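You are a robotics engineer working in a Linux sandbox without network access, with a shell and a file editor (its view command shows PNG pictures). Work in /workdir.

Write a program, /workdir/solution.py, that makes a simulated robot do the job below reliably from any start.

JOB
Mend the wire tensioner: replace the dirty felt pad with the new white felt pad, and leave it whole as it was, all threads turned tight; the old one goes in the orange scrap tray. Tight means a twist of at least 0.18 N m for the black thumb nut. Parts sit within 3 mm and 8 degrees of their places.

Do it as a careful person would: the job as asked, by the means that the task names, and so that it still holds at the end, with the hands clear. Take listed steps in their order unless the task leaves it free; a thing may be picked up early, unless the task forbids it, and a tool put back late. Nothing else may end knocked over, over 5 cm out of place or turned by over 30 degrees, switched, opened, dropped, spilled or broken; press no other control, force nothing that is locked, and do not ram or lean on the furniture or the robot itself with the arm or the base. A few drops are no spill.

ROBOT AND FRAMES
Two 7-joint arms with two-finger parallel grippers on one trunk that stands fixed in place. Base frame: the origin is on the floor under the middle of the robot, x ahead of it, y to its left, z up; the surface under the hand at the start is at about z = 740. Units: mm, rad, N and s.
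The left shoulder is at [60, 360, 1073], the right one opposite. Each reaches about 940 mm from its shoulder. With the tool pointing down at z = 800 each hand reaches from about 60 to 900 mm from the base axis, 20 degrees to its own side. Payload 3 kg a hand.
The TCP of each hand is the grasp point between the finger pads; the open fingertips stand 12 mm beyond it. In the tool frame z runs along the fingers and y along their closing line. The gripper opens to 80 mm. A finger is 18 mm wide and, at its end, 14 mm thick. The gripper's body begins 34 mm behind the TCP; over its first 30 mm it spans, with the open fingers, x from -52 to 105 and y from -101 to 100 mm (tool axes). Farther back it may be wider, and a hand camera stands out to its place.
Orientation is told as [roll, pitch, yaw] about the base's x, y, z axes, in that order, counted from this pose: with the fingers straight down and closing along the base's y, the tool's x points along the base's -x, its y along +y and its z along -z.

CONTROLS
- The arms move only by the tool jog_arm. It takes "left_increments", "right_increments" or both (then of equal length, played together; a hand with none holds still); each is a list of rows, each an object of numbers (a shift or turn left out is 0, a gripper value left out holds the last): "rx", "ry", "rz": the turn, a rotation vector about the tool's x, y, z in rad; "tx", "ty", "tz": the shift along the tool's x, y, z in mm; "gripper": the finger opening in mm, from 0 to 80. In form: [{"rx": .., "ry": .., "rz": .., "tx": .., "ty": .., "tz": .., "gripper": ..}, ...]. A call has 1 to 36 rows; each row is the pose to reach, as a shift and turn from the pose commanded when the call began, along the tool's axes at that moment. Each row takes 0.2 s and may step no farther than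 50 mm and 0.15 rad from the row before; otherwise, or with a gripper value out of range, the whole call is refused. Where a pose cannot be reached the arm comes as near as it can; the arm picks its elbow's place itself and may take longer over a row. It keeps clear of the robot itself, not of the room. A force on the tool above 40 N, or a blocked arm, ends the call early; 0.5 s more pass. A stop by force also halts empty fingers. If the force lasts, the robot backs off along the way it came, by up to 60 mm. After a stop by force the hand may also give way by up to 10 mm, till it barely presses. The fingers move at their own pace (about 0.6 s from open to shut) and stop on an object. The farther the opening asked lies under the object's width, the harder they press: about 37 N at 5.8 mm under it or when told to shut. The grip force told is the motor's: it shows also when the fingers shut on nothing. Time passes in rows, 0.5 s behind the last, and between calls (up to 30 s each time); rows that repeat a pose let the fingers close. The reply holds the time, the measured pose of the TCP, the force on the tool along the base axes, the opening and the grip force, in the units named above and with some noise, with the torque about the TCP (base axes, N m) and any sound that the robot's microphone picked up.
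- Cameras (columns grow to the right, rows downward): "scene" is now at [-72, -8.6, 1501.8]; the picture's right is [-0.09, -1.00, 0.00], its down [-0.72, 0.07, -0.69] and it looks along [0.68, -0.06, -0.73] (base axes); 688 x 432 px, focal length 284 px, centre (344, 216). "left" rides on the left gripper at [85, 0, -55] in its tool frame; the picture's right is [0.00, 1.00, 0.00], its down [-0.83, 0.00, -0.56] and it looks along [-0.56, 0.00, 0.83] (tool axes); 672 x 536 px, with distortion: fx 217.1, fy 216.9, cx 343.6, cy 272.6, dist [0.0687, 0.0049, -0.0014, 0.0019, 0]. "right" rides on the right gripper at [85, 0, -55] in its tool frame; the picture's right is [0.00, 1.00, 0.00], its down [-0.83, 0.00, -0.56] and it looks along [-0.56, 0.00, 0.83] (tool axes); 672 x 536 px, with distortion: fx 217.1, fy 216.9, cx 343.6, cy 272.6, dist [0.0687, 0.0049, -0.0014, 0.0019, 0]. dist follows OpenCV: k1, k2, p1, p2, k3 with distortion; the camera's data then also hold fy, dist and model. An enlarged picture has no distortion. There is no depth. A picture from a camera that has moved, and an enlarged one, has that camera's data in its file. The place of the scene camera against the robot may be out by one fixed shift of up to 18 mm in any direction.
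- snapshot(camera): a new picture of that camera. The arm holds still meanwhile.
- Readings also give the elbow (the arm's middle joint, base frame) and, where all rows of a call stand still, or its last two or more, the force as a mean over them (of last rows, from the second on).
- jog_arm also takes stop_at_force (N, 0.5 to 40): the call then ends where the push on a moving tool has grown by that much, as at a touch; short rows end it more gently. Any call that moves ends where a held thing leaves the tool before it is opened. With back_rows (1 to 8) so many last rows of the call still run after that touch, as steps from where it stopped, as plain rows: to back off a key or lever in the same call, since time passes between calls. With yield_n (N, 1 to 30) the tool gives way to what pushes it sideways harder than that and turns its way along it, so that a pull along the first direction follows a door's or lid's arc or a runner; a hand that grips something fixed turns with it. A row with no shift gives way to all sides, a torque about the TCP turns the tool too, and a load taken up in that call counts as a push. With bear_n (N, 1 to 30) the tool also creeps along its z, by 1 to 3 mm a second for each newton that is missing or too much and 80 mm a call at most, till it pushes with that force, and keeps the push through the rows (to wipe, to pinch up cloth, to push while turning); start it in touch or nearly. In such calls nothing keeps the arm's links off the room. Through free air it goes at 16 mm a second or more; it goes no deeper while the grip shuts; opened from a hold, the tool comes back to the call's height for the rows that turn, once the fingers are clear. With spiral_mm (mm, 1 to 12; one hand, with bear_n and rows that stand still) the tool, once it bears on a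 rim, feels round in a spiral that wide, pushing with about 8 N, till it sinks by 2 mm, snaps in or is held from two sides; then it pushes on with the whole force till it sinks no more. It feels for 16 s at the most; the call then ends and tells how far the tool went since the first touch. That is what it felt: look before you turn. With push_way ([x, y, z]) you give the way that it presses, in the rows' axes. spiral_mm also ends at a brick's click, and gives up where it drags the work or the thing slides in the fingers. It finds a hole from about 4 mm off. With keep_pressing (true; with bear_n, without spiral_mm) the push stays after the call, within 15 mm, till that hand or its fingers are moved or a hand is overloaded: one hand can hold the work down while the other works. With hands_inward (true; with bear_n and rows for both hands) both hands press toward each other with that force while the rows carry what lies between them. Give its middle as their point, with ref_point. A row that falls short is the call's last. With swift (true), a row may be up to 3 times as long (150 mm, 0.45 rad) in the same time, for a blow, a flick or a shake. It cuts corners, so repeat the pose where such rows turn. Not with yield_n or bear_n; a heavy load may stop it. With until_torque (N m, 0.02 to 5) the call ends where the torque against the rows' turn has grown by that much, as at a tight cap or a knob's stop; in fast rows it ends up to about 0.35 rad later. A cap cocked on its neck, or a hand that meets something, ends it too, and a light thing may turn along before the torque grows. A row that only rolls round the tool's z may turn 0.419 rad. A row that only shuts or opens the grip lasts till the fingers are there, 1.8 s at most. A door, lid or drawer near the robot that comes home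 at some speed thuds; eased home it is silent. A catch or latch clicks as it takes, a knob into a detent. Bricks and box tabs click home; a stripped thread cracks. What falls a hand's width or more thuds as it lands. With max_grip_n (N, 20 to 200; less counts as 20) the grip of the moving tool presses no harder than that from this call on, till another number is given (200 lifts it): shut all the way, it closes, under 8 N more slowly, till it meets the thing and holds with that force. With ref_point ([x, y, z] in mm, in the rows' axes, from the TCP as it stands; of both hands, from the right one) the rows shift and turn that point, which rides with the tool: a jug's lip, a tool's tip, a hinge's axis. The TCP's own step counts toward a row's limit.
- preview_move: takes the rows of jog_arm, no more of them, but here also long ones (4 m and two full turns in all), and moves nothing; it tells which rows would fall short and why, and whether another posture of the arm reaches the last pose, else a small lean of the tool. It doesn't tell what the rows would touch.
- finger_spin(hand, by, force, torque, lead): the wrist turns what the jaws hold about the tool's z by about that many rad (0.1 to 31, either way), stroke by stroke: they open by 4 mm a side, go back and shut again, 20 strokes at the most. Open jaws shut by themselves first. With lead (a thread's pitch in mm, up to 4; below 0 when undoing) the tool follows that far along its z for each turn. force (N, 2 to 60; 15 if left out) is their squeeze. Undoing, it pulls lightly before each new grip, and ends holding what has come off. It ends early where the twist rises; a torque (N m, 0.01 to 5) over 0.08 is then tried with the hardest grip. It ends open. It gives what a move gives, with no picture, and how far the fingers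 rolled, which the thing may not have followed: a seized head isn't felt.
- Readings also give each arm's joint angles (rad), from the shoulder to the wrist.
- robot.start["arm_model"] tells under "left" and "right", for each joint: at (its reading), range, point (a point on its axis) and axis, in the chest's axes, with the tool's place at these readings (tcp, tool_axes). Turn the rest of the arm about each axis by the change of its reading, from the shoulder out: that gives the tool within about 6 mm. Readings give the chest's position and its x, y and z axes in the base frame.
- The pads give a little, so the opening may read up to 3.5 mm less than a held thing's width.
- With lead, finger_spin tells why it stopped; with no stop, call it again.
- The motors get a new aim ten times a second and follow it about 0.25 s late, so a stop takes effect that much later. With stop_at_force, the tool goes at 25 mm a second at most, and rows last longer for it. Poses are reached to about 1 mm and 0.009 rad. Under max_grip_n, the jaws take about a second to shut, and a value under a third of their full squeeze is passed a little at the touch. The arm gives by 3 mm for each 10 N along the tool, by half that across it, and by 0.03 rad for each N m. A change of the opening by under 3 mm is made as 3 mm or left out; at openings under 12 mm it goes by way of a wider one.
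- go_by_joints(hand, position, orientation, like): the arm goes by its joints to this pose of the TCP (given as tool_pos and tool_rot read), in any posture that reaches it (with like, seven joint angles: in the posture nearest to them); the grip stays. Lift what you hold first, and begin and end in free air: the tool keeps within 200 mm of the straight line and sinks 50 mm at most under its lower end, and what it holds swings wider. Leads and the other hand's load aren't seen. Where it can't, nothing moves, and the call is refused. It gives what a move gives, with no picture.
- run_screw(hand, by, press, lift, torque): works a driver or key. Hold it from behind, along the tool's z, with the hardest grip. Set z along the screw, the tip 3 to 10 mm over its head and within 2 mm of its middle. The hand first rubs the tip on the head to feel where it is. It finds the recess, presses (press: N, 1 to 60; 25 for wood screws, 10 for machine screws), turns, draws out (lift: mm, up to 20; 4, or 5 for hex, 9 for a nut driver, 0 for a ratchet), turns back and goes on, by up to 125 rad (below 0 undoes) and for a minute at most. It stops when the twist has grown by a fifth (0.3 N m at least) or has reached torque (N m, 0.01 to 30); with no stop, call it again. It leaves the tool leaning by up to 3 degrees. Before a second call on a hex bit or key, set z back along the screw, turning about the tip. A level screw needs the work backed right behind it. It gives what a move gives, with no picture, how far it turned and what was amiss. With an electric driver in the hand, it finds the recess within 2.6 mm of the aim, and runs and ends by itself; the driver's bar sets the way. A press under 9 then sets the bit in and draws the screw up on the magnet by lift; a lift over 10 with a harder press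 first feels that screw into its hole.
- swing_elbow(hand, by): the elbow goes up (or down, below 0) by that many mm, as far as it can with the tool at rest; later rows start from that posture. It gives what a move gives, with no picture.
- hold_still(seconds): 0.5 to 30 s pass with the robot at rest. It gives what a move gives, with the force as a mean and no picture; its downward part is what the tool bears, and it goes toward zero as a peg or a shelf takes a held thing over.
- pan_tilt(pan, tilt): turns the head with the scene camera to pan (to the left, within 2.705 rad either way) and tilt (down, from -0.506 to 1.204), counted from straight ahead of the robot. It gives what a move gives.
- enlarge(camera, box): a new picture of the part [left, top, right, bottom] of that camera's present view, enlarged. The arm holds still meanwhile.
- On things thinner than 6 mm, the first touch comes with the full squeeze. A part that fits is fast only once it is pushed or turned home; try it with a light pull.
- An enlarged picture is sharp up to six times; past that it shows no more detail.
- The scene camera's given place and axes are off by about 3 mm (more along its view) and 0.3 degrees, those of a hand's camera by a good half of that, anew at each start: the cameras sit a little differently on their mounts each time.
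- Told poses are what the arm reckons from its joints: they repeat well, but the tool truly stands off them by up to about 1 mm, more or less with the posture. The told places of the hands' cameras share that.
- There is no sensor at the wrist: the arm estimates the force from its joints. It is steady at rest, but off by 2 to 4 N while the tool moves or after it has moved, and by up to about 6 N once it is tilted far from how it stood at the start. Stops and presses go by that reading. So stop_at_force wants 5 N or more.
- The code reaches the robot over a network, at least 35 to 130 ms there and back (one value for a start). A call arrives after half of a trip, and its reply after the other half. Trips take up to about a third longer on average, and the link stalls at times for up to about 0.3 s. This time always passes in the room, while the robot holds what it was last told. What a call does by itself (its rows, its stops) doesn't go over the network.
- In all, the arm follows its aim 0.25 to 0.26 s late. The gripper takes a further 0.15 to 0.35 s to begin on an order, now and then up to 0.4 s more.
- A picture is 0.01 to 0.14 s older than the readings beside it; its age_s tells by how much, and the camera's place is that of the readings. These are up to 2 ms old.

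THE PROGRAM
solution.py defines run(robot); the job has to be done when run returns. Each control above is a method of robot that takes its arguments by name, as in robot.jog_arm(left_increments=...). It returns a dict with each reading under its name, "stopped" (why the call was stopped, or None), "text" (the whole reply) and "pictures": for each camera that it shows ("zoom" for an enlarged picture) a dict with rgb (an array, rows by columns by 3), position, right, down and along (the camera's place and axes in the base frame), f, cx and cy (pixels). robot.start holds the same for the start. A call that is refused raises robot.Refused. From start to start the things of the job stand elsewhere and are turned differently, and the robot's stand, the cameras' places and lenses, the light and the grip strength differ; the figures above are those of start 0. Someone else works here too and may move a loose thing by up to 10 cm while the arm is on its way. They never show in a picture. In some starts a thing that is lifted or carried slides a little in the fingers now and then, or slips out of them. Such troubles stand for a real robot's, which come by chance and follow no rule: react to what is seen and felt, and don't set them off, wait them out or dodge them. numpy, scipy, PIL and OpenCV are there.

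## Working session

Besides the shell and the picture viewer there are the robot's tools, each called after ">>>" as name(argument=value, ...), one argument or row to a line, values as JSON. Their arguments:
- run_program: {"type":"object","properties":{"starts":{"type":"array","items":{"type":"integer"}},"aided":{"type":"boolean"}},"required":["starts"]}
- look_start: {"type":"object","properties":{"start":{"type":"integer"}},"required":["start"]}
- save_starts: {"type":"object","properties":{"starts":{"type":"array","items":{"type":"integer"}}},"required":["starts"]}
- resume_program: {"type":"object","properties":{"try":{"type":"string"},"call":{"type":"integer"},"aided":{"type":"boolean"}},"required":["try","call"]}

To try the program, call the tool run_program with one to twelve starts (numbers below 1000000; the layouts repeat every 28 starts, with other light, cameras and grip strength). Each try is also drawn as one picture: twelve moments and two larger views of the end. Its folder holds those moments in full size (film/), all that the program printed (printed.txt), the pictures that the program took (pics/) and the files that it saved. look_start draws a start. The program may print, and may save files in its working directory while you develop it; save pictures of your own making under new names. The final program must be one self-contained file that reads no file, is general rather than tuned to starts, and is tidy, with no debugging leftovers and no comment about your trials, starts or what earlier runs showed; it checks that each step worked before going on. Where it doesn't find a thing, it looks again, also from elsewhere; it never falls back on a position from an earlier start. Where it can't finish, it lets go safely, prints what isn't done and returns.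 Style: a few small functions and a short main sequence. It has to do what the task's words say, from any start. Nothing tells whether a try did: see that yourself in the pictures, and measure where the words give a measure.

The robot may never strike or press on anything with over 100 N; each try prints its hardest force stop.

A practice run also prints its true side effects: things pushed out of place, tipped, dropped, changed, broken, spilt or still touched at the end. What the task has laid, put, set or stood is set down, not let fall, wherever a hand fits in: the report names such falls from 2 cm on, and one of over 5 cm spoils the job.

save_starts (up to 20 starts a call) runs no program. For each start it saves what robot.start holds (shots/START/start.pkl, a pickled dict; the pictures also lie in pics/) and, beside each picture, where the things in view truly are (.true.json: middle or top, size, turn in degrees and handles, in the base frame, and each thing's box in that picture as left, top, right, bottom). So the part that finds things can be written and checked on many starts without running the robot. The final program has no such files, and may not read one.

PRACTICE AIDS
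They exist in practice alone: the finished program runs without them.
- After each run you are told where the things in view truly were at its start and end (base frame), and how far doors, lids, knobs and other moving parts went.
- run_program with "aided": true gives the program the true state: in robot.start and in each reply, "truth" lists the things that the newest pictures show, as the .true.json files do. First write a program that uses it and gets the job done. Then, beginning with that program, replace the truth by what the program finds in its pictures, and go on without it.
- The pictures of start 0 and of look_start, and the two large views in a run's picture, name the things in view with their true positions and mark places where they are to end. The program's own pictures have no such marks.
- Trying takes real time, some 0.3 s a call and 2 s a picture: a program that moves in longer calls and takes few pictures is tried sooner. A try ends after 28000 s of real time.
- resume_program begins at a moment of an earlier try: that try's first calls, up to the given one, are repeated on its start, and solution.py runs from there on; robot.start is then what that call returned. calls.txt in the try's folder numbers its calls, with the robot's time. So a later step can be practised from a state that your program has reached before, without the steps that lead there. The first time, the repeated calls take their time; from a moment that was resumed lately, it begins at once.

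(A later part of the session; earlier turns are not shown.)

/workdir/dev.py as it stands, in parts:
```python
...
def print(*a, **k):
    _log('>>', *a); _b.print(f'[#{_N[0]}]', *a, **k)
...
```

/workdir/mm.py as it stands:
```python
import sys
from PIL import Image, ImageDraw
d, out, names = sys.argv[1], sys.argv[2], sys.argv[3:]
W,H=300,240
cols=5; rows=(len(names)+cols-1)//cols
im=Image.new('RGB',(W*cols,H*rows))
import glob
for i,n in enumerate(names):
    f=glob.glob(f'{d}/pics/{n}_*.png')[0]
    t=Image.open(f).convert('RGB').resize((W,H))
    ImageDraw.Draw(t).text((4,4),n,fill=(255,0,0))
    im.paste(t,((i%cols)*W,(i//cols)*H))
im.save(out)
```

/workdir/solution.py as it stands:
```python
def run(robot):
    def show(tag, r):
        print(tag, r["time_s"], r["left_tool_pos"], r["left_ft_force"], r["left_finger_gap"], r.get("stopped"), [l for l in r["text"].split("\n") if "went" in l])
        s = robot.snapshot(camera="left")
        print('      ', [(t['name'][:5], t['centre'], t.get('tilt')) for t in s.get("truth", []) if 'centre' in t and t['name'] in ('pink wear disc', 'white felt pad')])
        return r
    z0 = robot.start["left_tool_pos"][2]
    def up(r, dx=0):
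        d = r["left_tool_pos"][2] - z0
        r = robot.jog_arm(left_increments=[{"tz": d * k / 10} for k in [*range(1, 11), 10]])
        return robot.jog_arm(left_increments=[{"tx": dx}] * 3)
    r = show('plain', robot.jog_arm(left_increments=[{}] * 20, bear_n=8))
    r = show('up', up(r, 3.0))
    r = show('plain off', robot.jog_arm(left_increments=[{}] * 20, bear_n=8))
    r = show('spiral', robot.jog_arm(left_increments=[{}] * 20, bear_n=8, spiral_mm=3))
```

>>> resume_program(
  try="runs/033_start251",
  call=132,
  aided=true,
)

```text
start 251: the program ran to its end; ended at 404 s after 9 calls; force stops 0; side effects: wt pad is still touched; picture: runs/038_start251/film.png
truly, at the start (base frame, mm): tensioner plate middle [722.0, -16.0, 777.0], turned -97.0 degrees; pink wear disc middle [727.0, 24.0, 770.0], turned -97.0 degrees; white felt pad middle [665.0, 302.0, 750.0], turned -89.0 degrees; brass pressure disc middle [727.0, 24.0, 787.0], turned -97.0 degrees; red spring bush middle [727.0, 24.0, 799.0], turned -97.0 degrees; large wire pulley middle [734.0, -46.0, 774.0], turned -97.0 degrees; small wire pulley middle [695.0, -86.0, 774.0], turned -97.0 degrees; black thumb nut middle [727.0, 24.0, 813.0], turned -97.0 degrees; blue axle cap middle [734.0, -46.0, 788.0], turned -97.0 degrees; blue axle cap middle [695.0, -86.0, 788.0], turned -97.0 degrees; dirty felt pad middle [727.0, 24.0, 778.0], turned -97.0 degrees; orange scrap tray top [651.0, -230.0, 744.0], turned -71.0 degrees; spares board middle [665.0, 302.0, 743.0], turned -89.0 degrees; orange scrap tray middle [651.0, -230.0, 751.0], turned -71.0 degrees; tensioner leaflet middle [914.0, 26.0, 873.0], turned -89.0 degrees
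truly, at the end (base frame, mm): tensioner plate middle [722.0, -16.0, 777.0], turned -97.0 degrees; pink wear disc middle [727.0, 24.0, 770.0], turned -97.0 degrees; white felt pad middle [727.0, 24.0, 779.0], turned -44.0 degrees; brass pressure disc middle [629.0, 148.0, 744.0], turned -142.0 degrees; red spring bush middle [612.0, -28.0, 747.0], turned -141.0 degrees; large wire pulley middle [734.0, -45.0, 774.0], turned -97.0 degrees; small wire pulley middle [695.0, -86.0, 774.0], turned -97.0 degrees; black thumb nut middle [624.0, 59.0, 747.0], turned -147.0 degrees; blue axle cap middle [734.0, -46.0, 788.0], turned -97.0 degrees; blue axle cap middle [695.0, -86.0, 788.0], turned -97.0 degrees; dirty felt pad middle [655.0, -233.0, 748.0], turned -145.0 degrees; orange scrap tray top [651.0, -230.0, 744.0], turned -71.0 degrees; tensioner leaflet middle [914.0, 26.0, 873.0], turned -89.0 degrees; orange scrap tray middle [651.0, -230.0, 751.0], turned -71.0 degrees; spares board middle [665.0, 302.0, 743.0], turned -89.0 degrees; blue work t-shirt middle [918.0, -341.0, 786.0], its own corners (two of the hem, then the upper outer ends) [[1017.0, -384.0, 742.0], [985.0, -366.0, 741.0], [1015.0, -302.0, 770.0], [1015.0, -316.0, 744.0]], the middle of its top edge [860.0, -319.0, 818.0], 12% lying open
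plain 387.1 [726.8, 24.0, 787.8] [-3.7, 1.2, 7.4] 31.2 None []
       [('pink ', [727.0, 24.0, 770.0], 1), ('white', [727.0, 24.0, 779.0], 1)]
up 391.1 [724.1, 21.9, 828.7] [0.2, -1.2, -0.1] 31.2 None []
       [('pink ', [727.0, 24.0, 770.0], 0), ('white', [724.0, 22.0, 820.0], 1)]
plain off 395.8 [724.6, 21.4, 828.9] [-1.5, -1.3, 7.9] 31.2 None []
       [('pink ', [727.0, 24.0, 770.0], 0), ('white', [725.0, 21.0, 819.0], 1)]
spiral 404.2 [726.8, 24.6, 787.8] [1.1, -0.4, 0.9] 31.2 stopped in row 20 (left hand): it sank and bears again, or is held from two sides; the commanded pose is now the measured one ['the left tool went since the first touch: [2.1, 3.0, -40.8]']
       [('pink ', [727.0, 24.0, 770.0], 1), ('white', [727.0, 24.0, 779.0], 1)]
```

```bash
cd /workdir; cp core.py final_v2.py; cp final_v2.py solution.py; md5sum solution.py; python -c "import solution"
```

```text
8ff90de3bd1cd76802c7e1ea12bc0479  solution.py
```

>>> run_program(
  starts=[310,311,312,314,316,319,320,321,323,325,330,335],
)

```text
start 310: the program ran to its end; ended at 733 s after 244 calls; force stops 0; side effects: none; picture: runs/039_start310/film.png
truly, at the start (base frame, mm): tensioner plate middle [649.0, -36.0, 777.0], turned -58.0 degrees; pink wear disc middle [628.0, -2.0, 770.0], turned -58.0 degrees; white felt pad middle [645.0, 227.0, 750.0], turned -89.0 degrees; brass pressure disc middle [628.0, -2.0, 787.0], turned -58.0 degrees; red spring bush middle [628.0, -2.0, 799.0], turned -58.0 degrees; large wire pulley middle [677.0, -51.0, 774.0], turned -58.0 degrees; small wire pulley middle [672.0, -107.0, 774.0], turned -58.0 degrees; black thumb nut middle [628.0, -2.0, 813.0], turned -58.0 degrees; blue axle cap middle [677.0, -51.0, 788.0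], turned -58.0 degrees; blue axle cap middle [672.0, -107.0, 788.0], turned -58.0 degrees; dirty felt pad middle [628.0, -2.0, 778.0], turned -58.0 degrees; orange scrap tray top [662.0, -254.0, 744.0], turned -119.0 degrees; spares board middle [645.0, 227.0, 743.0], turned -89.0 degrees; orange scrap tray middle [662.0, -254.0, 751.0], turned -119.0 degrees
truly, at the end (base frame, mm): tensioner plate middle [649.0, -35.0, 777.0], turned -58.0 degrees; pink wear disc middle [628.0, -2.0, 770.0], turned -58.0 degrees; white felt pad middle [628.0, -2.0, 778.0], turned -105.0 degrees; brass pressure disc middle [628.0, -1.0, 787.0], turned -53.0 degrees; red spring bush middle [628.0, -2.0, 799.0], turned -58.0 degrees; large wire pulley middle [677.0, -51.0, 774.0], turned -58.0 degrees; small wire pulley middle [672.0, -107.0, 774.0], turned -58.0 degrees; black thumb nut middle [628.0, -1.0, 813.0], turned -88.0 degrees; blue axle cap middle [677.0, -51.0, 788.0], turned -58.0 degrees; blue axle cap middle [672.0, -107.0, 788.0], turned -58.0 degrees; dirty felt pad middle [666.0, -255.0, 748.0], turned -43.0 degrees; orange scrap tray top [663.0, -254.0, 744.0], turned -119.0 degrees; spares board middle [645.0, 227.0, 743.0], turned -89.0 degrees; orange scrap tray middle [663.0, -254.0, 751.0], turned -119.0 degrees
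The tensioner is mended.

start 311: the program ran to its end; ended at 713 s after 219 calls; force stops 0; side effects: none; picture: runs/039_start311/film.png
truly, at the start (base frame, mm): tensioner plate middle [722.0, 14.0, 777.0], turned -97.0 degrees; pink wear disc middle [727.0, 54.0, 770.0], turned -97.0 degrees; white felt pad middle [667.0, 297.0, 750.0], turned -91.0 degrees; brass pressure disc middle [727.0, 54.0, 787.0], turned -97.0 degrees; red spring bush middle [727.0, 54.0, 799.0], turned -97.0 degrees; large wire pulley middle [734.0, -15.0, 774.0], turned -97.0 degrees; small wire pulley middle [695.0, -56.0, 774.0], turned -97.0 degrees; black thumb nut middle [727.0, 54.0, 813.0], turned -97.0 degrees; blue axle cap middle [734.0, -15.0, 788.0], turned -97.0 degrees; blue axle cap middle [695.0, -56.0, 788.0], turned -97.0 degrees; dirty felt pad middle [727.0, 54.0, 778.0], turned -97.0 degrees; orange scrap tray top [649.0, -232.0, 744.0], turned -78.0 degrees; spares board middle [667.0, 297.0, 743.0], turned -91.0 degrees; orange scrap tray middle [649.0, -232.0, 751.0], turned -78.0 degrees; tensioner leaflet middle [910.0, 64.0, 873.0], turned -85.0 degrees
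truly, at the end (base frame, mm): tensioner plate middle [721.0, 15.0, 777.0], turned -97.0 degrees; pink wear disc middle [727.0, 54.0, 770.0], turned -97.0 degrees; white felt pad middle [727.0, 54.0, 778.0], turned -47.0 degrees; brass pressure disc middle [727.0, 54.0, 787.0], turned -98.0 degrees; red spring bush middle [727.0, 54.0, 799.0], turned -98.0 degrees; large wire pulley middle [734.0, -15.0, 774.0], turned -97.0 degrees; small wire pulley middle [695.0, -55.0, 774.0], turned -97.0 degrees; black thumb nut middle [726.0, 54.0, 813.0], turned -137.0 degrees; blue axle cap middle [734.0, -15.0, 788.0], turned -97.0 degrees; blue axle cap middle [695.0, -56.0, 788.0], turned -97.0 degrees; dirty felt pad middle [651.0, -237.0, 748.0], turned -143.0 degrees; orange scrap tray top [649.0, -232.0, 744.0], turned -78.0 degrees; spares board middle [667.0, 297.0, 743.0], turned -91.0 degrees; orange scrap tray middle [649.0, -232.0, 751.0], turned -78.0 degrees
The tensioner is mended.

start 312: the program ran to its end; ended at 730 s after 221 calls; force stops 0; side effects: none; picture: runs/039_start312/film.png
truly, at the start (base frame, mm): tensioner plate middle [450.0, -21.0, 777.0], turned -92.0 degrees; pink wear disc middle [452.0, 19.0, 770.0], turned -92.0 degrees; white felt pad middle [619.0, 252.0, 750.0], turned -98.0 degrees; brass pressure disc middle [452.0, 19.0, 787.0], turned -92.0 degrees; red spring bush middle [452.0, 19.0, 799.0], turned -92.0 degrees; large wire pulley middle [465.0, -50.0, 774.0], turned -92.0 degrees; small wire pulley middle [429.0, -94.0, 774.0], turned -92.0 degrees; black thumb nut middle [452.0, 19.0, 813.0], turned -92.0 degrees; blue axle cap middle [465.0, -50.0, 788.0], turned -92.0 degrees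; blue axle cap middle [429.0, -94.0, 788.0], turned -92.0 degrees; dirty felt pad middle [452.0, 19.0, 778.0], turned -92.0 degrees; orange scrap tray top [612.0, -250.0, 744.0], turned -109.0 degrees; orange scrap tray middle [612.0, -250.0, 751.0], turned -109.0 degrees; spares board middle [619.0, 252.0, 743.0], turned -98.0 degrees; tensioner leaflet middle [869.0, -10.0, 873.0], turned -93.0 degrees; blue work t-shirt middle [868.0, -391.0, 786.0], its own corners (two of the hem, then the upper outer ends) [[967.0, -434.0, 742.0], [935.0, -416.0, 741.0], [965.0, -352.0, 770.0], [965.0, -366.0, 744.0]], the middle of its top edge [810.0, -369.0, 818.0], 12% lying open
truly, at the end (base frame, mm): tensioner plate middle [449.0, -20.0, 777.0], turned -91.0 degrees; pink wear disc middle [450.0, 20.0, 770.0], turned -93.0 degrees; white felt pad middle [450.0, 20.0, 778.0], turned -154.0 degrees; brass pressure disc middle [450.0, 20.0, 787.0], turned -91.0 degrees; red spring bush middle [449.0, 20.0, 799.0], turned -91.0 degrees; large wire pulley middle [464.0, -48.0, 774.0], turned -91.0 degrees; small wire pulley middle [429.0, -92.0, 774.0], turned -91.0 degrees; black thumb nut middle [449.0, 20.0, 813.0], turned -122.0 degrees; blue axle cap middle [464.0, -48.0, 788.0], turned -91.0 degrees; blue axle cap middle [429.0, -92.0, 788.0], turned -91.0 degrees; dirty felt pad middle [616.0, -251.0, 748.0], turned -145.0 degrees; orange scrap tray top [613.0, -250.0, 744.0], turned -109.0 degrees; spares board middle [619.0, 252.0, 743.0], turned -98.0 degrees; orange scrap tray middle [613.0, -250.0, 751.0], turned -109.0 degrees; blue work t-shirt middle [868.0, -391.0, 786.0], its own corners (two of the hem, then the upper outer ends) [[967.0, -434.0, 742.0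], [935.0, -416.0, 741.0], [965.0, -352.0, 770.0], [965.0, -366.0, 744.0]], the middle of its top edge [810.0, -369.0, 818.0], 12% lying open
The tensioner is mended.

start 314: the program ran to its end; ended at 692 s after 218 calls; force stops 0; side effects: none; picture: runs/039_start314/film.png
truly, at the start (base frame, mm): tensioner plate middle [756.0, 73.0, 777.0], turned -31.0 degrees; pink wear disc middle [722.0, 94.0, 770.0], turned -31.0 degrees; white felt pad middle [755.0, 277.0, 750.0], turned -76.0 degrees; brass pressure disc middle [722.0, 94.0, 787.0], turned -31.0 degrees; red spring bush middle [722.0, 94.0, 799.0], turned -31.0 degrees; large wire pulley middle [789.0, 73.0, 774.0], turned -31.0 degrees; small wire pulley middle [810.0, 20.0, 774.0], turned -31.0 degrees; black thumb nut middle [722.0, 94.0, 813.0], turned -31.0 degrees; blue axle cap middle [789.0, 73.0, 788.0], turned -31.0 degrees; blue axle cap middle [810.0, 20.0, 788.0], turned -31.0 degrees; dirty felt pad middle [722.0, 94.0, 778.0], turned -31.0 degrees; orange scrap tray top [787.0, -223.0, 744.0], turned -71.0 degrees; orange scrap tray middle [787.0, -223.0, 751.0], turned -71.0 degrees; spares board middle [755.0, 277.0, 743.0], turned -76.0 degrees
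truly, at the end (base frame, mm): tensioner plate middle [756.0, 73.0, 777.0], turned -31.0 degrees; pink wear disc middle [722.0, 94.0, 770.0], turned -31.0 degrees; white felt pad middle [722.0, 94.0, 778.0], turned -76.0 degrees; brass pressure disc middle [722.0, 94.0, 787.0], turned -31.0 degrees; red spring bush middle [722.0, 94.0, 799.0], turned -31.0 degrees; large wire pulley middle [788.0, 73.0, 774.0], turned -31.0 degrees; small wire pulley middle [809.0, 20.0, 774.0], turned -31.0 degrees; black thumb nut middle [722.0, 94.0, 813.0], turned -66.0 degrees; blue axle cap middle [788.0, 73.0, 788.0], turned -31.0 degrees; blue axle cap middle [809.0, 20.0, 788.0], turned -31.0 degrees; dirty felt pad middle [789.0, -226.0, 748.0], turned -31.0 degrees; orange scrap tray top [787.0, -223.0, 744.0], turned -71.0 degrees; spares board middle [755.0, 277.0, 743.0], turned -76.0 degrees; orange scrap tray middle [787.0, -223.0, 751.0], turned -71.0 degrees
The tensioner is mended.

start 316: the program ran to its end; ended at 688 s after 217 calls; force stops 0; side effects: none; picture: runs/039_start316/film.png
truly, at the start (base frame, mm): tensioner plate middle [576.0, -122.0, 777.0], turned -52.0 degrees; pink wear disc middle [552.0, -91.0, 770.0], turned -52.0 degrees; white felt pad middle [625.0, 178.0, 750.0], turned -83.0 degrees; brass pressure disc middle [552.0, -91.0, 787.0], turned -52.0 degrees; red spring bush middle [552.0, -91.0, 799.0], turned -52.0 degrees; large wire pulley middle [606.0, -135.0, 774.0], turned -52.0 degrees; small wire pulley middle [607.0, -191.0, 774.0], turned -52.0 degrees; black thumb nut middle [552.0, -91.0, 813.0], turned -52.0 degrees; blue axle cap middle [606.0, -135.0, 788.0], turned -52.0 degrees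; blue axle cap middle [607.0, -191.0, 788.0], turned -52.0 degrees; dirty felt pad middle [552.0, -91.0, 778.0], turned -52.0 degrees; orange scrap tray top [595.0, -341.0, 744.0], turned -84.0 degrees; spares board middle [625.0, 178.0, 743.0], turned -83.0 degrees; orange scrap tray middle [595.0, -341.0, 751.0], turned -84.0 degrees; tensioner leaflet middle [857.0, -68.0, 873.0], turned -96.0 degrees
truly, at the end (base frame, mm): tensioner plate middle [576.0, -122.0, 777.0], turned -52.0 degrees; pink wear disc middle [551.0, -91.0, 770.0], turned -52.0 degrees; white felt pad middle [552.0, -91.0, 778.0], turned -88.0 degrees; brass pressure disc middle [552.0, -91.0, 787.0], turned -52.0 degrees; red spring bush middle [552.0, -91.0, 799.0], turned -52.0 degrees; large wire pulley middle [606.0, -134.0, 774.0], turned -52.0 degrees; small wire pulley middle [606.0, -191.0, 774.0], turned -52.0 degrees; black thumb nut middle [551.0, -90.0, 813.0], turned -93.0 degrees; blue axle cap middle [606.0, -134.0, 788.0], turned -52.0 degrees; blue axle cap middle [606.0, -191.0, 788.0], turned -52.0 degrees; dirty felt pad middle [596.0, -340.0, 748.0], turned -44.0 degrees; orange scrap tray top [595.0, -341.0, 744.0], turned -84.0 degrees; orange scrap tray middle [595.0, -341.0, 751.0], turned -84.0 degrees; spares board middle [625.0, 178.0, 743.0], turned -83.0 degrees; blue work t-shirt middle [868.0, -441.0, 786.0], its own corners (two of the hem, then the upper outer ends) [[967.0, -484.0, 742.0], [935.0, -466.0, 741.0], [965.0, -402.0, 770.0], [965.0, -416.0, 744.0]], the middle of its top edge [810.0, -419.0, 818.0], 12% lying open
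The tensioner is mended.

start 319: the program ran to its end; ended at 718 s after 220 calls; force stops 0; side effects: none; picture: runs/039_start319/film.png
truly, at the start (base frame, mm): tensioner plate middle [633.0, -121.0, 777.0], turned -75.0 degrees; pink wear disc middle [623.0, -83.0, 770.0], turned -75.0 degrees; white felt pad middle [728.0, 149.0, 750.0], turned -92.0 degrees; brass pressure disc middle [623.0, -83.0, 787.0], turned -75.0 degrees; red spring bush middle [623.0, -83.0, 799.0], turned -75.0 degrees; large wire pulley middle [656.0, -144.0, 774.0], turned -75.0 degrees; small wire pulley middle [634.0, -197.0, 774.0], turned -75.0 degrees; black thumb nut middle [623.0, -83.0, 813.0], turned -75.0 degrees; blue axle cap middle [656.0, -144.0, 788.0], turned -75.0 degrees; blue axle cap middle [634.0, -197.0, 788.0], turned -75.0 degrees; dirty felt pad middle [623.0, -83.0, 778.0], turned -75.0 degrees; orange scrap tray top [692.0, -391.0, 744.0], turned -82.0 degrees; spares board middle [728.0, 149.0, 743.0], turned -92.0 degrees; orange scrap tray middle [692.0, -391.0, 751.0], turned -82.0 degrees
truly, at the end (base frame, mm): tensioner plate middle [633.0, -122.0, 777.0], turned -75.0 degrees; pink wear disc middle [623.0, -83.0, 770.0], turned -75.0 degrees; white felt pad middle [623.0, -83.0, 778.0], turned -122.0 degrees; brass pressure disc middle [623.0, -83.0, 787.0], turned -75.0 degrees; red spring bush middle [623.0, -83.0, 799.0], turned -75.0 degrees; large wire pulley middle [655.0, -144.0, 774.0], turned -75.0 degrees; small wire pulley middle [634.0, -196.0, 774.0], turned -75.0 degrees; black thumb nut middle [623.0, -83.0, 813.0], turned -109.0 degrees; blue axle cap middle [655.0, -144.0, 788.0], turned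 -75.0 degrees; blue axle cap middle [634.0, -197.0, 788.0], turned -75.0 degrees; dirty felt pad middle [694.0, -391.0, 748.0], turned -44.0 degrees; orange scrap tray top [693.0, -391.0, 744.0], turned -82.0 degrees; orange scrap tray middle [693.0, -391.0, 751.0], turned -82.0 degrees; spares board middle [728.0, 149.0, 743.0], turned -92.0 degrees
The tensioner is mended.

start 320: the program ran to its end; ended at 706 s after 233 calls; force stops 0; side effects: none; picture: runs/039_start320/film.png
truly, at the start (base frame, mm): tensioner plate middle [409.0, -165.0, 777.0], turned -121.0 degrees; pink wear disc middle [430.0, -131.0, 770.0], turned -121.0 degrees; white felt pad middle [590.0, 173.0, 750.0], turned -92.0 degrees; brass pressure disc middle [430.0, -131.0, 787.0], turned -121.0 degrees; red spring bush middle [430.0, -131.0, 799.0], turned -121.0 degrees; large wire pulley middle [409.0, -198.0, 774.0], turned -121.0 degrees; small wire pulley middle [356.0, -219.0, 774.0], turned -121.0 degrees; black thumb nut middle [430.0, -131.0, 813.0], turned -121.0 degrees; blue axle cap middle [409.0, -198.0, 788.0], turned -121.0 degrees; blue axle cap middle [356.0, -219.0, 788.0], turned -121.0 degrees; dirty felt pad middle [430.0, -131.0, 778.0], turned -121.0 degrees; orange scrap tray top [601.0, -324.0, 744.0], turned -81.0 degrees; orange scrap tray middle [601.0, -324.0, 751.0], turned -81.0 degrees; tensioner leaflet middle [863.0, -32.0, 873.0], turned -94.0 degrees; spares board middle [590.0, 173.0, 743.0], turned -92.0 degrees; blue work t-shirt middle [868.0, -441.0, 786.0], its own corners (two of the hem, then the upper outer ends) [[967.0, -484.0, 742.0], [935.0, -466.0, 741.0], [965.0, -402.0, 770.0], [965.0, -416.0,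 744.0]], the middle of its top edge [810.0, -419.0, 818.0], 12% lying open
truly, at the end (base frame, mm): tensioner plate middle [409.0, -165.0, 777.0], turned -120.0 degrees; pink wear disc middle [429.0, -130.0, 770.0], turned -121.0 degrees; white felt pad middle [430.0, -130.0, 778.0], turned -70.0 degrees; brass pressure disc middle [430.0, -130.0, 787.0], turned -124.0 degrees; red spring bush middle [429.0, -131.0, 799.0], turned -121.0 degrees; large wire pulley middle [409.0, -197.0, 774.0], turned -120.0 degrees; small wire pulley middle [357.0, -218.0, 774.0], turned -121.0 degrees; black thumb nut middle [429.0, -130.0, 813.0], turned -87.0 degrees; blue axle cap middle [409.0, -197.0, 788.0], turned -120.0 degrees; blue axle cap middle [357.0, -218.0, 788.0], turned -120.0 degrees; dirty felt pad middle [603.0, -324.0, 748.0], turned -146.0 degrees; orange scrap tray top [602.0, -324.0, 744.0], turned -81.0 degrees; orange scrap tray middle [602.0, -324.0, 751.0], turned -81.0 degrees; spares board middle [590.0, 173.0, 743.0], turned -92.0 degrees; blue work t-shirt middle [868.0, -441.0, 786.0], its own corners (two of the hem, then the upper outer ends) [[967.0, -484.0, 742.0], [935.0, -466.0, 741.0], [965.0, -402.0, 770.0], [965.0, -416.0, 744.0]], the middle of its top edge [810.0, -419.0, 818.0], 12% lying open
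The tensioner is mended.

start 321: the program ran to its end; ended at 724 s after 225 calls; force stops 0; side effects: none; picture: runs/039_start321/film.png
truly, at the start (base frame, mm): tensioner plate middle [712.0, -120.0, 777.0], turned -47.0 degrees; pink wear disc middle [685.0, -91.0, 770.0], turned -47.0 degrees; white felt pad middle [730.0, 184.0, 750.0], turned -76.0 degrees; brass pressure disc middle [685.0, -91.0, 787.0], turned -47.0 degrees; red spring bush middle [685.0, -91.0, 799.0], turned -47.0 degrees; large wire pulley middle [743.0, -129.0, 774.0], turned -47.0 degrees; small wire pulley middle [749.0, -186.0, 774.0], turned -47.0 degrees; black thumb nut middle [685.0, -91.0, 813.0], turned -47.0 degrees; blue axle cap middle [743.0, -129.0, 788.0], turned -47.0 degrees; blue axle cap middle [749.0, -186.0, 788.0], turned -47.0 degrees; dirty felt pad middle [685.0, -91.0, 778.0], turned -47.0 degrees; orange scrap tray top [686.0, -306.0, 744.0], turned -89.0 degrees; orange scrap tray middle [686.0, -306.0, 751.0], turned -89.0 degrees; spares board middle [730.0, 184.0, 743.0], turned -76.0 degrees
truly, at the end (base frame, mm): tensioner plate middle [712.0, -120.0, 777.0], turned -47.0 degrees; pink wear disc middle [684.0, -91.0, 770.0], turned -46.0 degrees; white felt pad middle [685.0, -91.0, 778.0], turned -85.0 degrees; brass pressure disc middle [685.0, -91.0, 787.0], turned -46.0 degrees; red spring bush middle [685.0, -91.0, 799.0], turned -42.0 degrees; large wire pulley middle [743.0, -129.0, 774.0], turned -47.0 degrees; small wire pulley middle [749.0, -185.0, 774.0], turned -47.0 degrees; black thumb nut middle [684.0, -90.0, 813.0], turned -78.0 degrees; blue axle cap middle [743.0, -129.0, 788.0], turned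 -47.0 degrees; blue axle cap middle [749.0, -185.0, 788.0], turned -47.0 degrees; dirty felt pad middle [690.0, -306.0, 748.0], turned -38.0 degrees; orange scrap tray top [686.0, -306.0, 744.0], turned -89.0 degrees; orange scrap tray middle [686.0, -306.0, 751.0], turned -89.0 degrees; spares board middle [730.0, 184.0, 743.0], turned -76.0 degrees
The tensioner is mended.

start 323: the program ran to its end; ended at 686 s after 217 calls; force stops 0; side effects: none; picture: runs/039_start323/film.png
truly, at the start (base frame, mm): tensioner plate middle [755.0, 34.0, 777.0], turned -63.0 degrees; pink wear disc middle [737.0, 69.0, 770.0], turned -63.0 degrees; white felt pad middle [782.0, 359.0, 750.0], turned -79.0 degrees; brass pressure disc middle [737.0, 69.0, 787.0], turned -63.0 degrees; red spring bush middle [737.0, 69.0, 799.0], turned -63.0 degrees; large wire pulley middle [782.0, 16.0, 774.0], turned -63.0 degrees; small wire pulley middle [773.0, -39.0, 774.0], turned -63.0 degrees; black thumb nut middle [737.0, 69.0, 813.0], turned -63.0 degrees; blue axle cap middle [782.0, 16.0, 788.0], turned -63.0 degrees; blue axle cap middle [773.0, -39.0, 788.0], turned -63.0 degrees; dirty felt pad middle [737.0, 69.0, 778.0], turned -63.0 degrees; orange scrap tray top [741.0, -189.0, 744.0], turned -77.0 degrees; orange scrap tray middle [741.0, -189.0, 751.0], turned -77.0 degrees; spares board middle [782.0, 359.0, 743.0], turned -79.0 degrees
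truly, at the end (base frame, mm): tensioner plate middle [755.0, 34.0, 777.0], turned -63.0 degrees; pink wear disc middle [737.0, 69.0, 770.0], turned -62.0 degrees; white felt pad middle [737.0, 69.0, 778.0], turned -101.0 degrees; brass pressure disc middle [737.0, 70.0, 787.0], turned -55.0 degrees; red spring bush middle [737.0, 69.0, 799.0], turned -62.0 degrees; large wire pulley middle [782.0, 16.0, 774.0], turned -63.0 degrees; small wire pulley middle [772.0, -39.0, 774.0], turned -63.0 degrees; black thumb nut middle [737.0, 69.0, 813.0], turned -87.0 degrees; blue axle cap middle [782.0, 16.0, 788.0], turned -63.0 degrees; blue axle cap middle [772.0, -39.0, 788.0], turned -63.0 degrees; dirty felt pad middle [742.0, -189.0, 748.0], turned -39.0 degrees; orange scrap tray top [741.0, -189.0, 744.0], turned -77.0 degrees; spares board middle [782.0, 359.0, 743.0], turned -79.0 degrees; orange scrap tray middle [741.0, -189.0, 751.0], turned -77.0 degrees
The tensioner is mended.

start 325: the program ran to its end; ended at 690 s after 227 calls; force stops 0; side effects: none; picture: runs/039_start325/film.png
truly, at the start (base frame, mm): tensioner plate middle [545.0, -12.0, 777.0], turned -69.0 degrees; pink wear disc middle [531.0, 25.0, 770.0], turned -69.0 degrees; white felt pad middle [610.0, 183.0, 750.0], turned -90.0 degrees; brass pressure disc middle [531.0, 25.0, 787.0], turned -69.0 degrees; red spring bush middle [531.0, 25.0, 799.0], turned -69.0 degrees; large wire pulley middle [570.0, -33.0, 774.0], turned -69.0 degrees; small wire pulley middle [554.0, -87.0, 774.0], turned -69.0 degrees; black thumb nut middle [531.0, 25.0, 813.0], turned -69.0 degrees; blue axle cap middle [570.0, -33.0, 788.0], turned -69.0 degrees; blue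 axle cap middle [554.0, -87.0, 788.0], turned -69.0 degrees; dirty felt pad middle [531.0, 25.0, 778.0], turned -69.0 degrees; orange scrap tray top [586.0, -335.0, 744.0], turned -104.0 degrees; spares board middle [610.0, 183.0, 743.0], turned -90.0 degrees; orange scrap tray middle [586.0, -335.0, 751.0], turned -104.0 degrees
truly, at the end (base frame, mm): tensioner plate middle [544.0, -12.0, 777.0], turned -69.0 degrees; pink wear disc middle [530.0, 25.0, 770.0], turned -69.0 degrees; white felt pad middle [530.0, 25.0, 778.0], turned -112.0 degrees; brass pressure disc middle [530.0, 25.0, 787.0], turned -82.0 degrees; red spring bush middle [530.0, 25.0, 799.0], turned -69.0 degrees; large wire pulley middle [569.0, -32.0, 774.0], turned -69.0 degrees; small wire pulley middle [554.0, -87.0, 774.0], turned -69.0 degrees; black thumb nut middle [530.0, 25.0, 813.0], turned -167.0 degrees; blue axle cap middle [569.0, -32.0, 788.0], turned -69.0 degrees; blue axle cap middle [554.0, -87.0, 788.0], turned -69.0 degrees; dirty felt pad middle [589.0, -336.0, 748.0], turned -58.0 degrees; orange scrap tray top [586.0, -335.0, 744.0], turned -104.0 degrees; orange scrap tray middle [586.0, -335.0, 751.0], turned -104.0 degrees; spares board middle [610.0, 183.0, 743.0], turned -90.0 degrees; blue work t-shirt middle [868.0, -441.0, 786.0], its own corners (two of the hem, then the upper outer ends) [[967.0, -484.0, 742.0], [935.0, -466.0, 741.0], [965.0, -402.0, 770.0], [965.0, -416.0, 744.0]], the middle of its top edge [810.0, -419.0, 818.0], 12% lying open
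Setback: the brass pressure disc is not in the left hand
The tensioner is mended.

start 330: the program ran to its end; ended at 689 s after 221 calls; force stops 0; side effects: none; picture: runs/039_start330/film.png
truly, at the start (base frame, mm): tensioner plate middle [633.0, -94.0, 777.0], turned -115.0 degrees; pink wear disc middle [650.0, -58.0, 770.0], turned -115.0 degrees; white felt pad middle [627.0, 125.0, 750.0], turned -100.0 degrees; brass pressure disc middle [650.0, -58.0, 787.0], turned -115.0 degrees; red spring bush middle [650.0, -58.0, 799.0], turned -115.0 degrees; large wire pulley middle [635.0, -126.0, 774.0], turned -115.0 degrees; small wire pulley middle [586.0, -153.0, 774.0], turned -115.0 degrees; black thumb nut middle [650.0, -58.0, 813.0], turned -115.0 degrees; blue axle cap middle [635.0, -126.0, 788.0], turned -115.0 degrees; blue axle cap middle [586.0, -153.0, 788.0], turned -115.0 degrees; dirty felt pad middle [650.0, -58.0, 778.0], turned -115.0 degrees; orange scrap tray top [585.0, -386.0, 744.0], turned -58.0 degrees; orange scrap tray middle [585.0, -386.0, 751.0], turned -58.0 degrees; spares board middle [627.0, 125.0, 743.0], turned -100.0 degrees
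truly, at the end (base frame, mm): tensioner plate middle [633.0, -94.0, 777.0], turned -115.0 degrees; pink wear disc middle [650.0, -59.0, 770.0], turned -116.0 degrees; white felt pad middle [650.0, -58.0, 778.0], turned -78.0 degrees; brass pressure disc middle [650.0, -59.0, 787.0], turned -116.0 degrees; red spring bush middle [651.0, -58.0, 799.0], turned -136.0 degrees; large wire pulley middle [636.0, -126.0, 774.0], turned -115.0 degrees; small wire pulley middle [586.0, -153.0, 774.0], turned -115.0 degrees; black thumb nut middle [650.0, -58.0, 813.0], turned -153.0 degrees; blue axle cap middle [636.0, -127.0, 788.0], turned -115.0 degrees; blue axle cap middle [586.0, -153.0, 788.0], turned -115.0 degrees; dirty felt pad middle [587.0, -389.0, 748.0], turned -141.0 degrees; orange scrap tray top [585.0, -386.0, 744.0], turned -58.0 degrees; orange scrap tray middle [585.0, -386.0, 751.0], turned -58.0 degrees; spares board middle [627.0, 125.0, 743.0], turned -100.0 degrees; blue work t-shirt middle [869.0, -491.0, 786.0], its own corners (two of the hem, then the upper outer ends) [[967.0, -534.0, 742.0], [935.0, -516.0, 741.0], [966.0, -451.0, 770.0], [965.0, -466.0, 744.0]], the middle of its top edge [810.0, -469.0, 818.0], 12% lying open
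The tensioner is mended.

start 335: the program ran to its end; ended at 714 s after 227 calls; force stops 1, the hardest at 40 N; side effects: none; picture: runs/039_start335/film.png
truly, at the start (base frame, mm): tensioner plate middle [722.0, -16.0, 777.0], turned -97.0 degrees; pink wear disc middle [727.0, 24.0, 770.0], turned -97.0 degrees; white felt pad middle [665.0, 302.0, 750.0], turned -89.0 degrees; brass pressure disc middle [727.0, 24.0, 787.0], turned -97.0 degrees; red spring bush middle [727.0, 24.0, 799.0], turned -97.0 degrees; large wire pulley middle [734.0, -46.0, 774.0], turned -97.0 degrees; small wire pulley middle [695.0, -86.0, 774.0], turned -97.0 degrees; black thumb nut middle [727.0, 24.0, 813.0], turned -97.0 degrees; blue axle cap middle [734.0, -46.0, 788.0], turned -97.0 degrees; blue axle cap middle [695.0, -86.0, 788.0], turned -97.0 degrees; dirty felt pad middle [727.0, 24.0, 778.0], turned -97.0 degrees; orange scrap tray top [651.0, -230.0, 744.0], turned -71.0 degrees; spares board middle [665.0, 302.0, 743.0], turned -89.0 degrees; orange scrap tray middle [651.0, -230.0, 751.0], turned -71.0 degrees; tensioner leaflet middle [914.0, 26.0, 873.0], turned -89.0 degrees
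truly, at the end (base frame, mm): tensioner plate middle [721.0, -15.0, 777.0], turned -97.0 degrees; pink wear disc middle [726.0, 24.0, 770.0], turned -97.0 degrees; white felt pad middle [726.0, 24.0, 778.0], turned -43.0 degrees; brass pressure disc middle [725.0, 24.0, 787.0], turned -98.0 degrees; red spring bush middle [726.0, 24.0, 799.0], turned -98.0 degrees; large wire pulley middle [733.0, -45.0, 774.0], turned -97.0 degrees; small wire pulley middle [694.0, -86.0, 774.0], turned -97.0 degrees; black thumb nut middle [725.0, 24.0, 813.0], turned -137.0 degrees; blue axle cap middle [733.0, -45.0, 788.0], turned -97.0 degrees; blue axle cap middle [694.0, -86.0, 788.0], turned -97.0 degrees; dirty felt pad middle [653.0, -233.0, 748.0], turned -144.0 degrees; orange scrap tray top [651.0, -230.0, 744.0], turned -71.0 degrees; spares board middle [665.0, 302.0, 743.0], turned -89.0 degrees; orange scrap tray middle [651.0, -230.0, 751.0], turned -71.0 degrees
Setback: the red spring bush is not in the left hand
The tensioner is mended.
```

```bash
cd /workdir; cat exp17.py; for s in 335 325 320; do echo == $s; tail -1 runs/039_start$s/calls.txt; ls runs/039_start$s/pics | grep png | sed 's/.png//;s/_zoom//' | tr '\n' ' '; echo; done; awk '{printf "%s:%s%s ", $1,$2,substr($4,1,1)}' runs/039_start335/calls.txt
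```

```text
def _core_run(robot):
    import pickle
    s0=pickle.load(open('/workdir/shots/5/start.pkl','rb'))
    r=robot.hold_still(seconds=0.5)
    robot.start=dict(s0,**{k:v for k,v in r.items() if k!='pictures'})
    bench, h = Bench(), Hand(robot,'left')
    bench.stack=[WEAR_DISC,NEW_PAD,BRASS_DISC,BUSH,NUT]
    any(h.calibrate() for _ in bench.survey(h)); bench.locate_post(h)
    pose = bench.find_on_post(h, NUT)
    def true():
        h.zoom(h.pos,60); T={t['name']:t for t in _LOG[-1]['truth']}
        return T['black thumb nut']['yaw']
    _b.print('nut foot over seat',round(pose.foot[2]-bench.post[2]-NUT.seat,2),'yaw',true())
    take_hold(bench, h, NUT, pose, GRIP_HEIGHT - 4); h.held=None
    for by,k in ((3.0,dict(force=25,torque=0.12)),(3.0,dict(force=60,torque=0.18)),(3.0,dict(force=60,torque=0.25))):
        rep=robot.finger_spin(hand='left',by=by,lead=1.0,**k); h.rebase(rep)
        _b.print(k,rep['stopped'],[l for l in rep['text'].split('\n') if 'rolled' in l],'yaw',true())
    h.open(44); h.rise()
== 335
227 713.5 s jog_arm
000_left 000_right 000_scene 005_left 007 009_left 012 014_left 017 021 042 046_left 048 051 064_left 067 070_left 073 078 094 099_right 101 104 106 110 115_right 127 130_right 133_left 135 137 140 145 150 151 162 165 169 174 175 186 190 194 198 199 211 214 218 222 223 239 243 253 
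== 325
227 690.2 s jog_arm
000_left 000_right 000_scene 003_left 005 008_left 010 013_left 015 020 041 046_left 048 051 066 069_left 071 076 082_left 085 087_left 089 091 093 095 098 104_right 106 108 110 115 120_right 131 134_right 137_left 139 142 145 149 153 154 163 166 170 175 176 184 188 192 196 197 209 212 216 220 221 238 241 251 
== 320
233 706.3 s jog_arm
000_left 000_right 000_scene 003_left 005 008_left 010 013_left 015 020 041 046_left 048 051 066 069_left 072 076 090 096_right 098 100 102 107 112_right 123 126_right 129_left 131 134 137 141 145 146 158 161 166 170 171 180 183 187 191 192 202 205 208 210_left 212 214 218 222 228 229 245 248 257 
1:2.1j 2:4.3j 3:5.6g 4:5.7s 5:7.0j 6:7.1e 7:8.3j 8:8.4s 9:11.6j 10:11.7e 11:14.8j 12:14.9s 13:17.9j 14:18.1e 15:19.3j 16:20.4j 17:22.6j 18:22.7e 19:24.5j 20:97.6f 21:159.6f 22:205.1f 23:206.3j 24:207.3j 25:210.8j 26:215.1j 27:219.5j 28:220.9j 29:222.0j 30:223.2j 31:225.1j 32:226.1j 33:229.2j 34:229.4e 35:231.1j 36:233.7j 37:233.8s 38:237.0j 39:237.1e 40:238.4j 41:241.1j 42:241.2e 43:242.3j 44:243.6j 45:246.0j 46:247.1j 47:249.3j 48:253.5j 49:255.0j 50:256.0j 51:258.0j 52:260.7j 53:260.8s 54:263.6j 55:266.7j 56:266.8e 57:268.5j 58:271.2j 59:271.3s 60:274.5j 61:274.6e 62:275.8j 63:276.9j 64:277.9j 65:281.0j 66:281.1e 67:282.2j 68:283.9j 69:287.0j 70:288.0j 71:290.3j 72:294.6j 73:299.3j 74:300.9j 75:302.0j 76:303.2j 77:305.2j 78:306.2j 79:309.3j 80:309.4e 81:311.1j 82:313.8j 83:316.8j 84:318.1g 85:318.3s 86:319.7j 87:319.9e 88:323.2j 89:323.3e 90:324.5j 91:324.6e 92:325.8j 93:326.9j 94:330.3j 95:330.5e 96:332.7j 97:336.2j 98:337.2j 99:339.8j 100:340.0s 101:341.3j 102:345.3j 103:349.4j 104:351.1j 105:352.3j 106:353.6j 107:355.4j 108:356.5j 109:359.3j 110:359.5e 111:361.1j 112:362.4j 113:362.5s 114:365.2j 115:366.9j 116:367.0s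 117:368.5j 118:368.6e 119:370.1j 120:370.2e 121:372.4j 122:375.2j 123:375.4e 124:376.4j 125:377.5j 126:380.1j 127:380.3e 128:382.3j 129:384.6j 130:387.4j 131:388.4j 132:388.6e 133:388.7e 134:389.9j 135:390.9j 136:392.0j 137:394.6j 138:399.4j 139:401.2j 140:402.6j 141:404.5j 142:405.5j 143:405.6e 144:408.0j 145:411.0j 146:411.1e 147:412.4j 148:413.5j 149:416.2j 150:416.3e 151:418.1j 152:420.3j 153:422.7j 154:422.9e 155:423.0e 156:424.2j 157:425.2j 158:426.2j 159:427.3j 160:429.9j 161:434.1j 162:435.9j 163:437.2j 164:438.8j 165:440.0j 166:440.1e 167:442.5j 168:445.6j 169:445.7e 170:447.0j 171:448.0j 172:450.7j 173:450.8e 174:452.1j 175:454.3j 176:456.6j 177:456.7e 178:456.8e 179:458.0j 180:459.1j 181:460.1j 182:461.2j 183:463.8j 184:467.0j 185:468.6j 186:469.9j 187:471.3j 188:472.3j 189:472.5e 190:474.9j 191:477.9j 192:478.0e 193:479.1j 194:480.1j 195:482.8j 196:482.9e 197:484.2j 198:486.5j 199:488.7j 200:488.9e 201:489.0e 202:490.3j 203:491.4j 204:492.4j 205:493.4j 206:495.6j 207:496.9j 208:563.0f 209:627.6f 210:651.5f 211:652.7j 212:656.2j 213:659.6j 214:659.7e 215:661.0j 216:663.2j 217:663.3e 218:664.4j 219:665.6j 220:679.4f 221:692.2f 222:705.0f 223:706.4j 224:707.9j 225:709.7j 226:709.8e 227:713.5j 
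```

View /workdir/runs/039_start335/film.png

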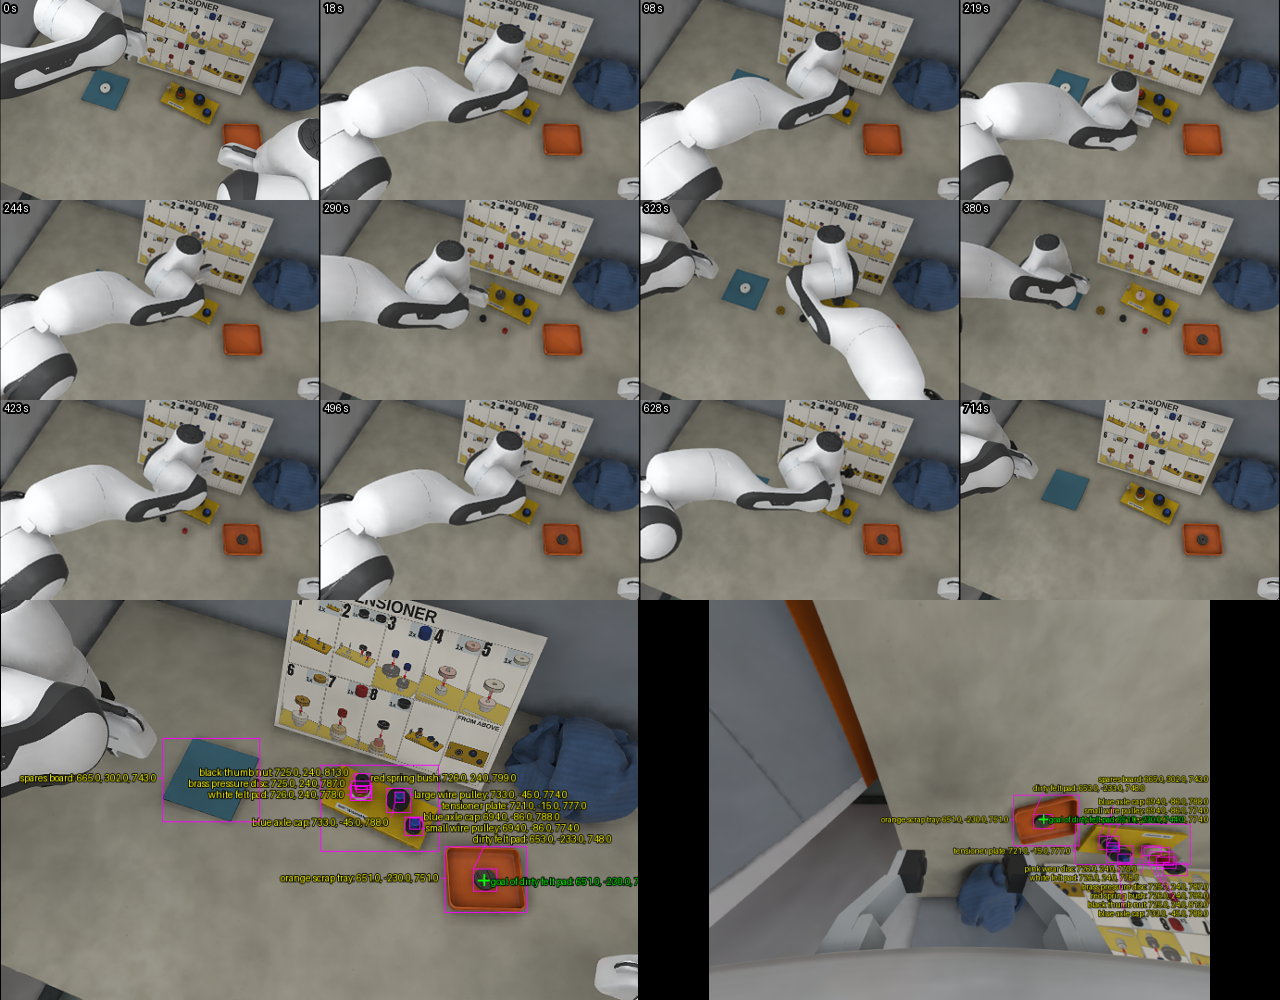

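```bash
cd /workdir; cat > exp19.py <<'EOF'
def run(robot):
    print("\n".join(l for l in robot.start["text"].split("\n") if not l.startswith(("right_", "chest", "left_joint"))), robot.start.get("stopped"))
    s = robot.snapshot(camera="left")
    print([(t['name'][:5], t['centre'], t.get('tilt')) for t in s.get("truth", []) if 'centre' in t and t['name'] in ('red spring bush',)])
EOF
cp exp19.py solution.py; python mm.py runs/039_start335 pics/m335.png 048 051 064 067 073
```

```text
(no output)
```

>>> resume_program(
  try="runs/039_start335",
  call=49,
  aided=true,
)

```text
start 335: the program ran to its end; ended at 255 s after 1 calls; force stops 1, the hardest at 40 N; side effects: none; picture: runs/040_start335/film.png
truly, at the start (base frame, mm): tensioner plate middle [722.0, -16.0, 777.0], turned -97.0 degrees; pink wear disc middle [727.0, 24.0, 770.0], turned -97.0 degrees; white felt pad middle [665.0, 302.0, 750.0], turned -89.0 degrees; brass pressure disc middle [727.0, 24.0, 787.0], turned -97.0 degrees; red spring bush middle [727.0, 24.0, 799.0], turned -97.0 degrees; large wire pulley middle [734.0, -46.0, 774.0], turned -97.0 degrees; small wire pulley middle [695.0, -86.0, 774.0], turned -97.0 degrees; black thumb nut middle [727.0, 24.0, 813.0], turned -97.0 degrees; blue axle cap middle [734.0, -46.0, 788.0], turned -97.0 degrees; blue axle cap middle [695.0, -86.0, 788.0], turned -97.0 degrees; dirty felt pad middle [727.0, 24.0, 778.0], turned -97.0 degrees; orange scrap tray top [651.0, -230.0, 744.0], turned -71.0 degrees; spares board middle [665.0, 302.0, 743.0], turned -89.0 degrees; orange scrap tray middle [651.0, -230.0, 751.0], turned -71.0 degrees; tensioner leaflet middle [914.0, 26.0, 873.0], turned -89.0 degrees
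truly, at the end (base frame, mm): tensioner plate middle [721.0, -16.0, 777.0], turned -97.0 degrees; white felt pad middle [665.0, 302.0, 750.0], turned -89.0 degrees; brass pressure disc middle [726.0, 24.0, 787.0], turned -97.0 degrees; red spring bush middle [613.0, -34.0, 747.0], turned -143.0 degrees; large wire pulley middle [734.0, -45.0, 774.0], turned -97.0 degrees; small wire pulley middle [695.0, -86.0, 774.0], turned -97.0 degrees; black thumb nut middle [628.0, 55.0, 747.0], turned -147.0 degrees; blue axle cap middle [734.0, -45.0, 788.0], turned -97.0 degrees; blue axle cap middle [695.0, -86.0, 788.0], turned -97.0 degrees; dirty felt pad middle [726.0, 24.0, 778.0], turned -97.0 degrees; orange scrap tray top [651.0, -230.0, 744.0], turned -71.0 degrees; orange scrap tray middle [651.0, -230.0, 751.0], turned -71.0 degrees; tensioner leaflet middle [914.0, 26.0, 873.0], turned -89.0 degrees; spares board middle [665.0, 302.0, 743.0], turned -89.0 degrees; blue work t-shirt middle [918.0, -341.0, 786.0], its own corners (two of the hem, then the upper outer ends) [[1017.0, -384.0, 742.0], [985.0, -366.0, 741.0], [1015.0, -302.0, 770.0], [1015.0, -316.0, 744.0]], the middle of its top edge [860.0, -319.0, 818.0], 12% lying open
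time_s: 255.0
left_tool_pos: [611.6, -31.9, 766.8]
left_tool_rot: [-0.002, 0.002, 0.003]
left_ft_force: [-1.4, 0.3, 0.2]
left_moment: [-0.04, -0.1, -0.24]
left_finger_gap: 3.9
left_grip_force: 0.1
left_elbow: [305.9, 208.8, 1226.2]
left joints allow a turn about the tool's z of: [4.712, -1.92]
stops so far: 1, the hardest at 40 N
stopped in row 4 (left hand): the force on the tool passed its limit at 40 N (the readings are from after the stop); the commanded pose is now the measured one stopped in row 4 (left hand): the force on the tool passed its limit at 40 N (the readings are from after the stop); the commanded pose is now the measured one
[('red s', [612.0, -34.0, 747.0], 0)]
```

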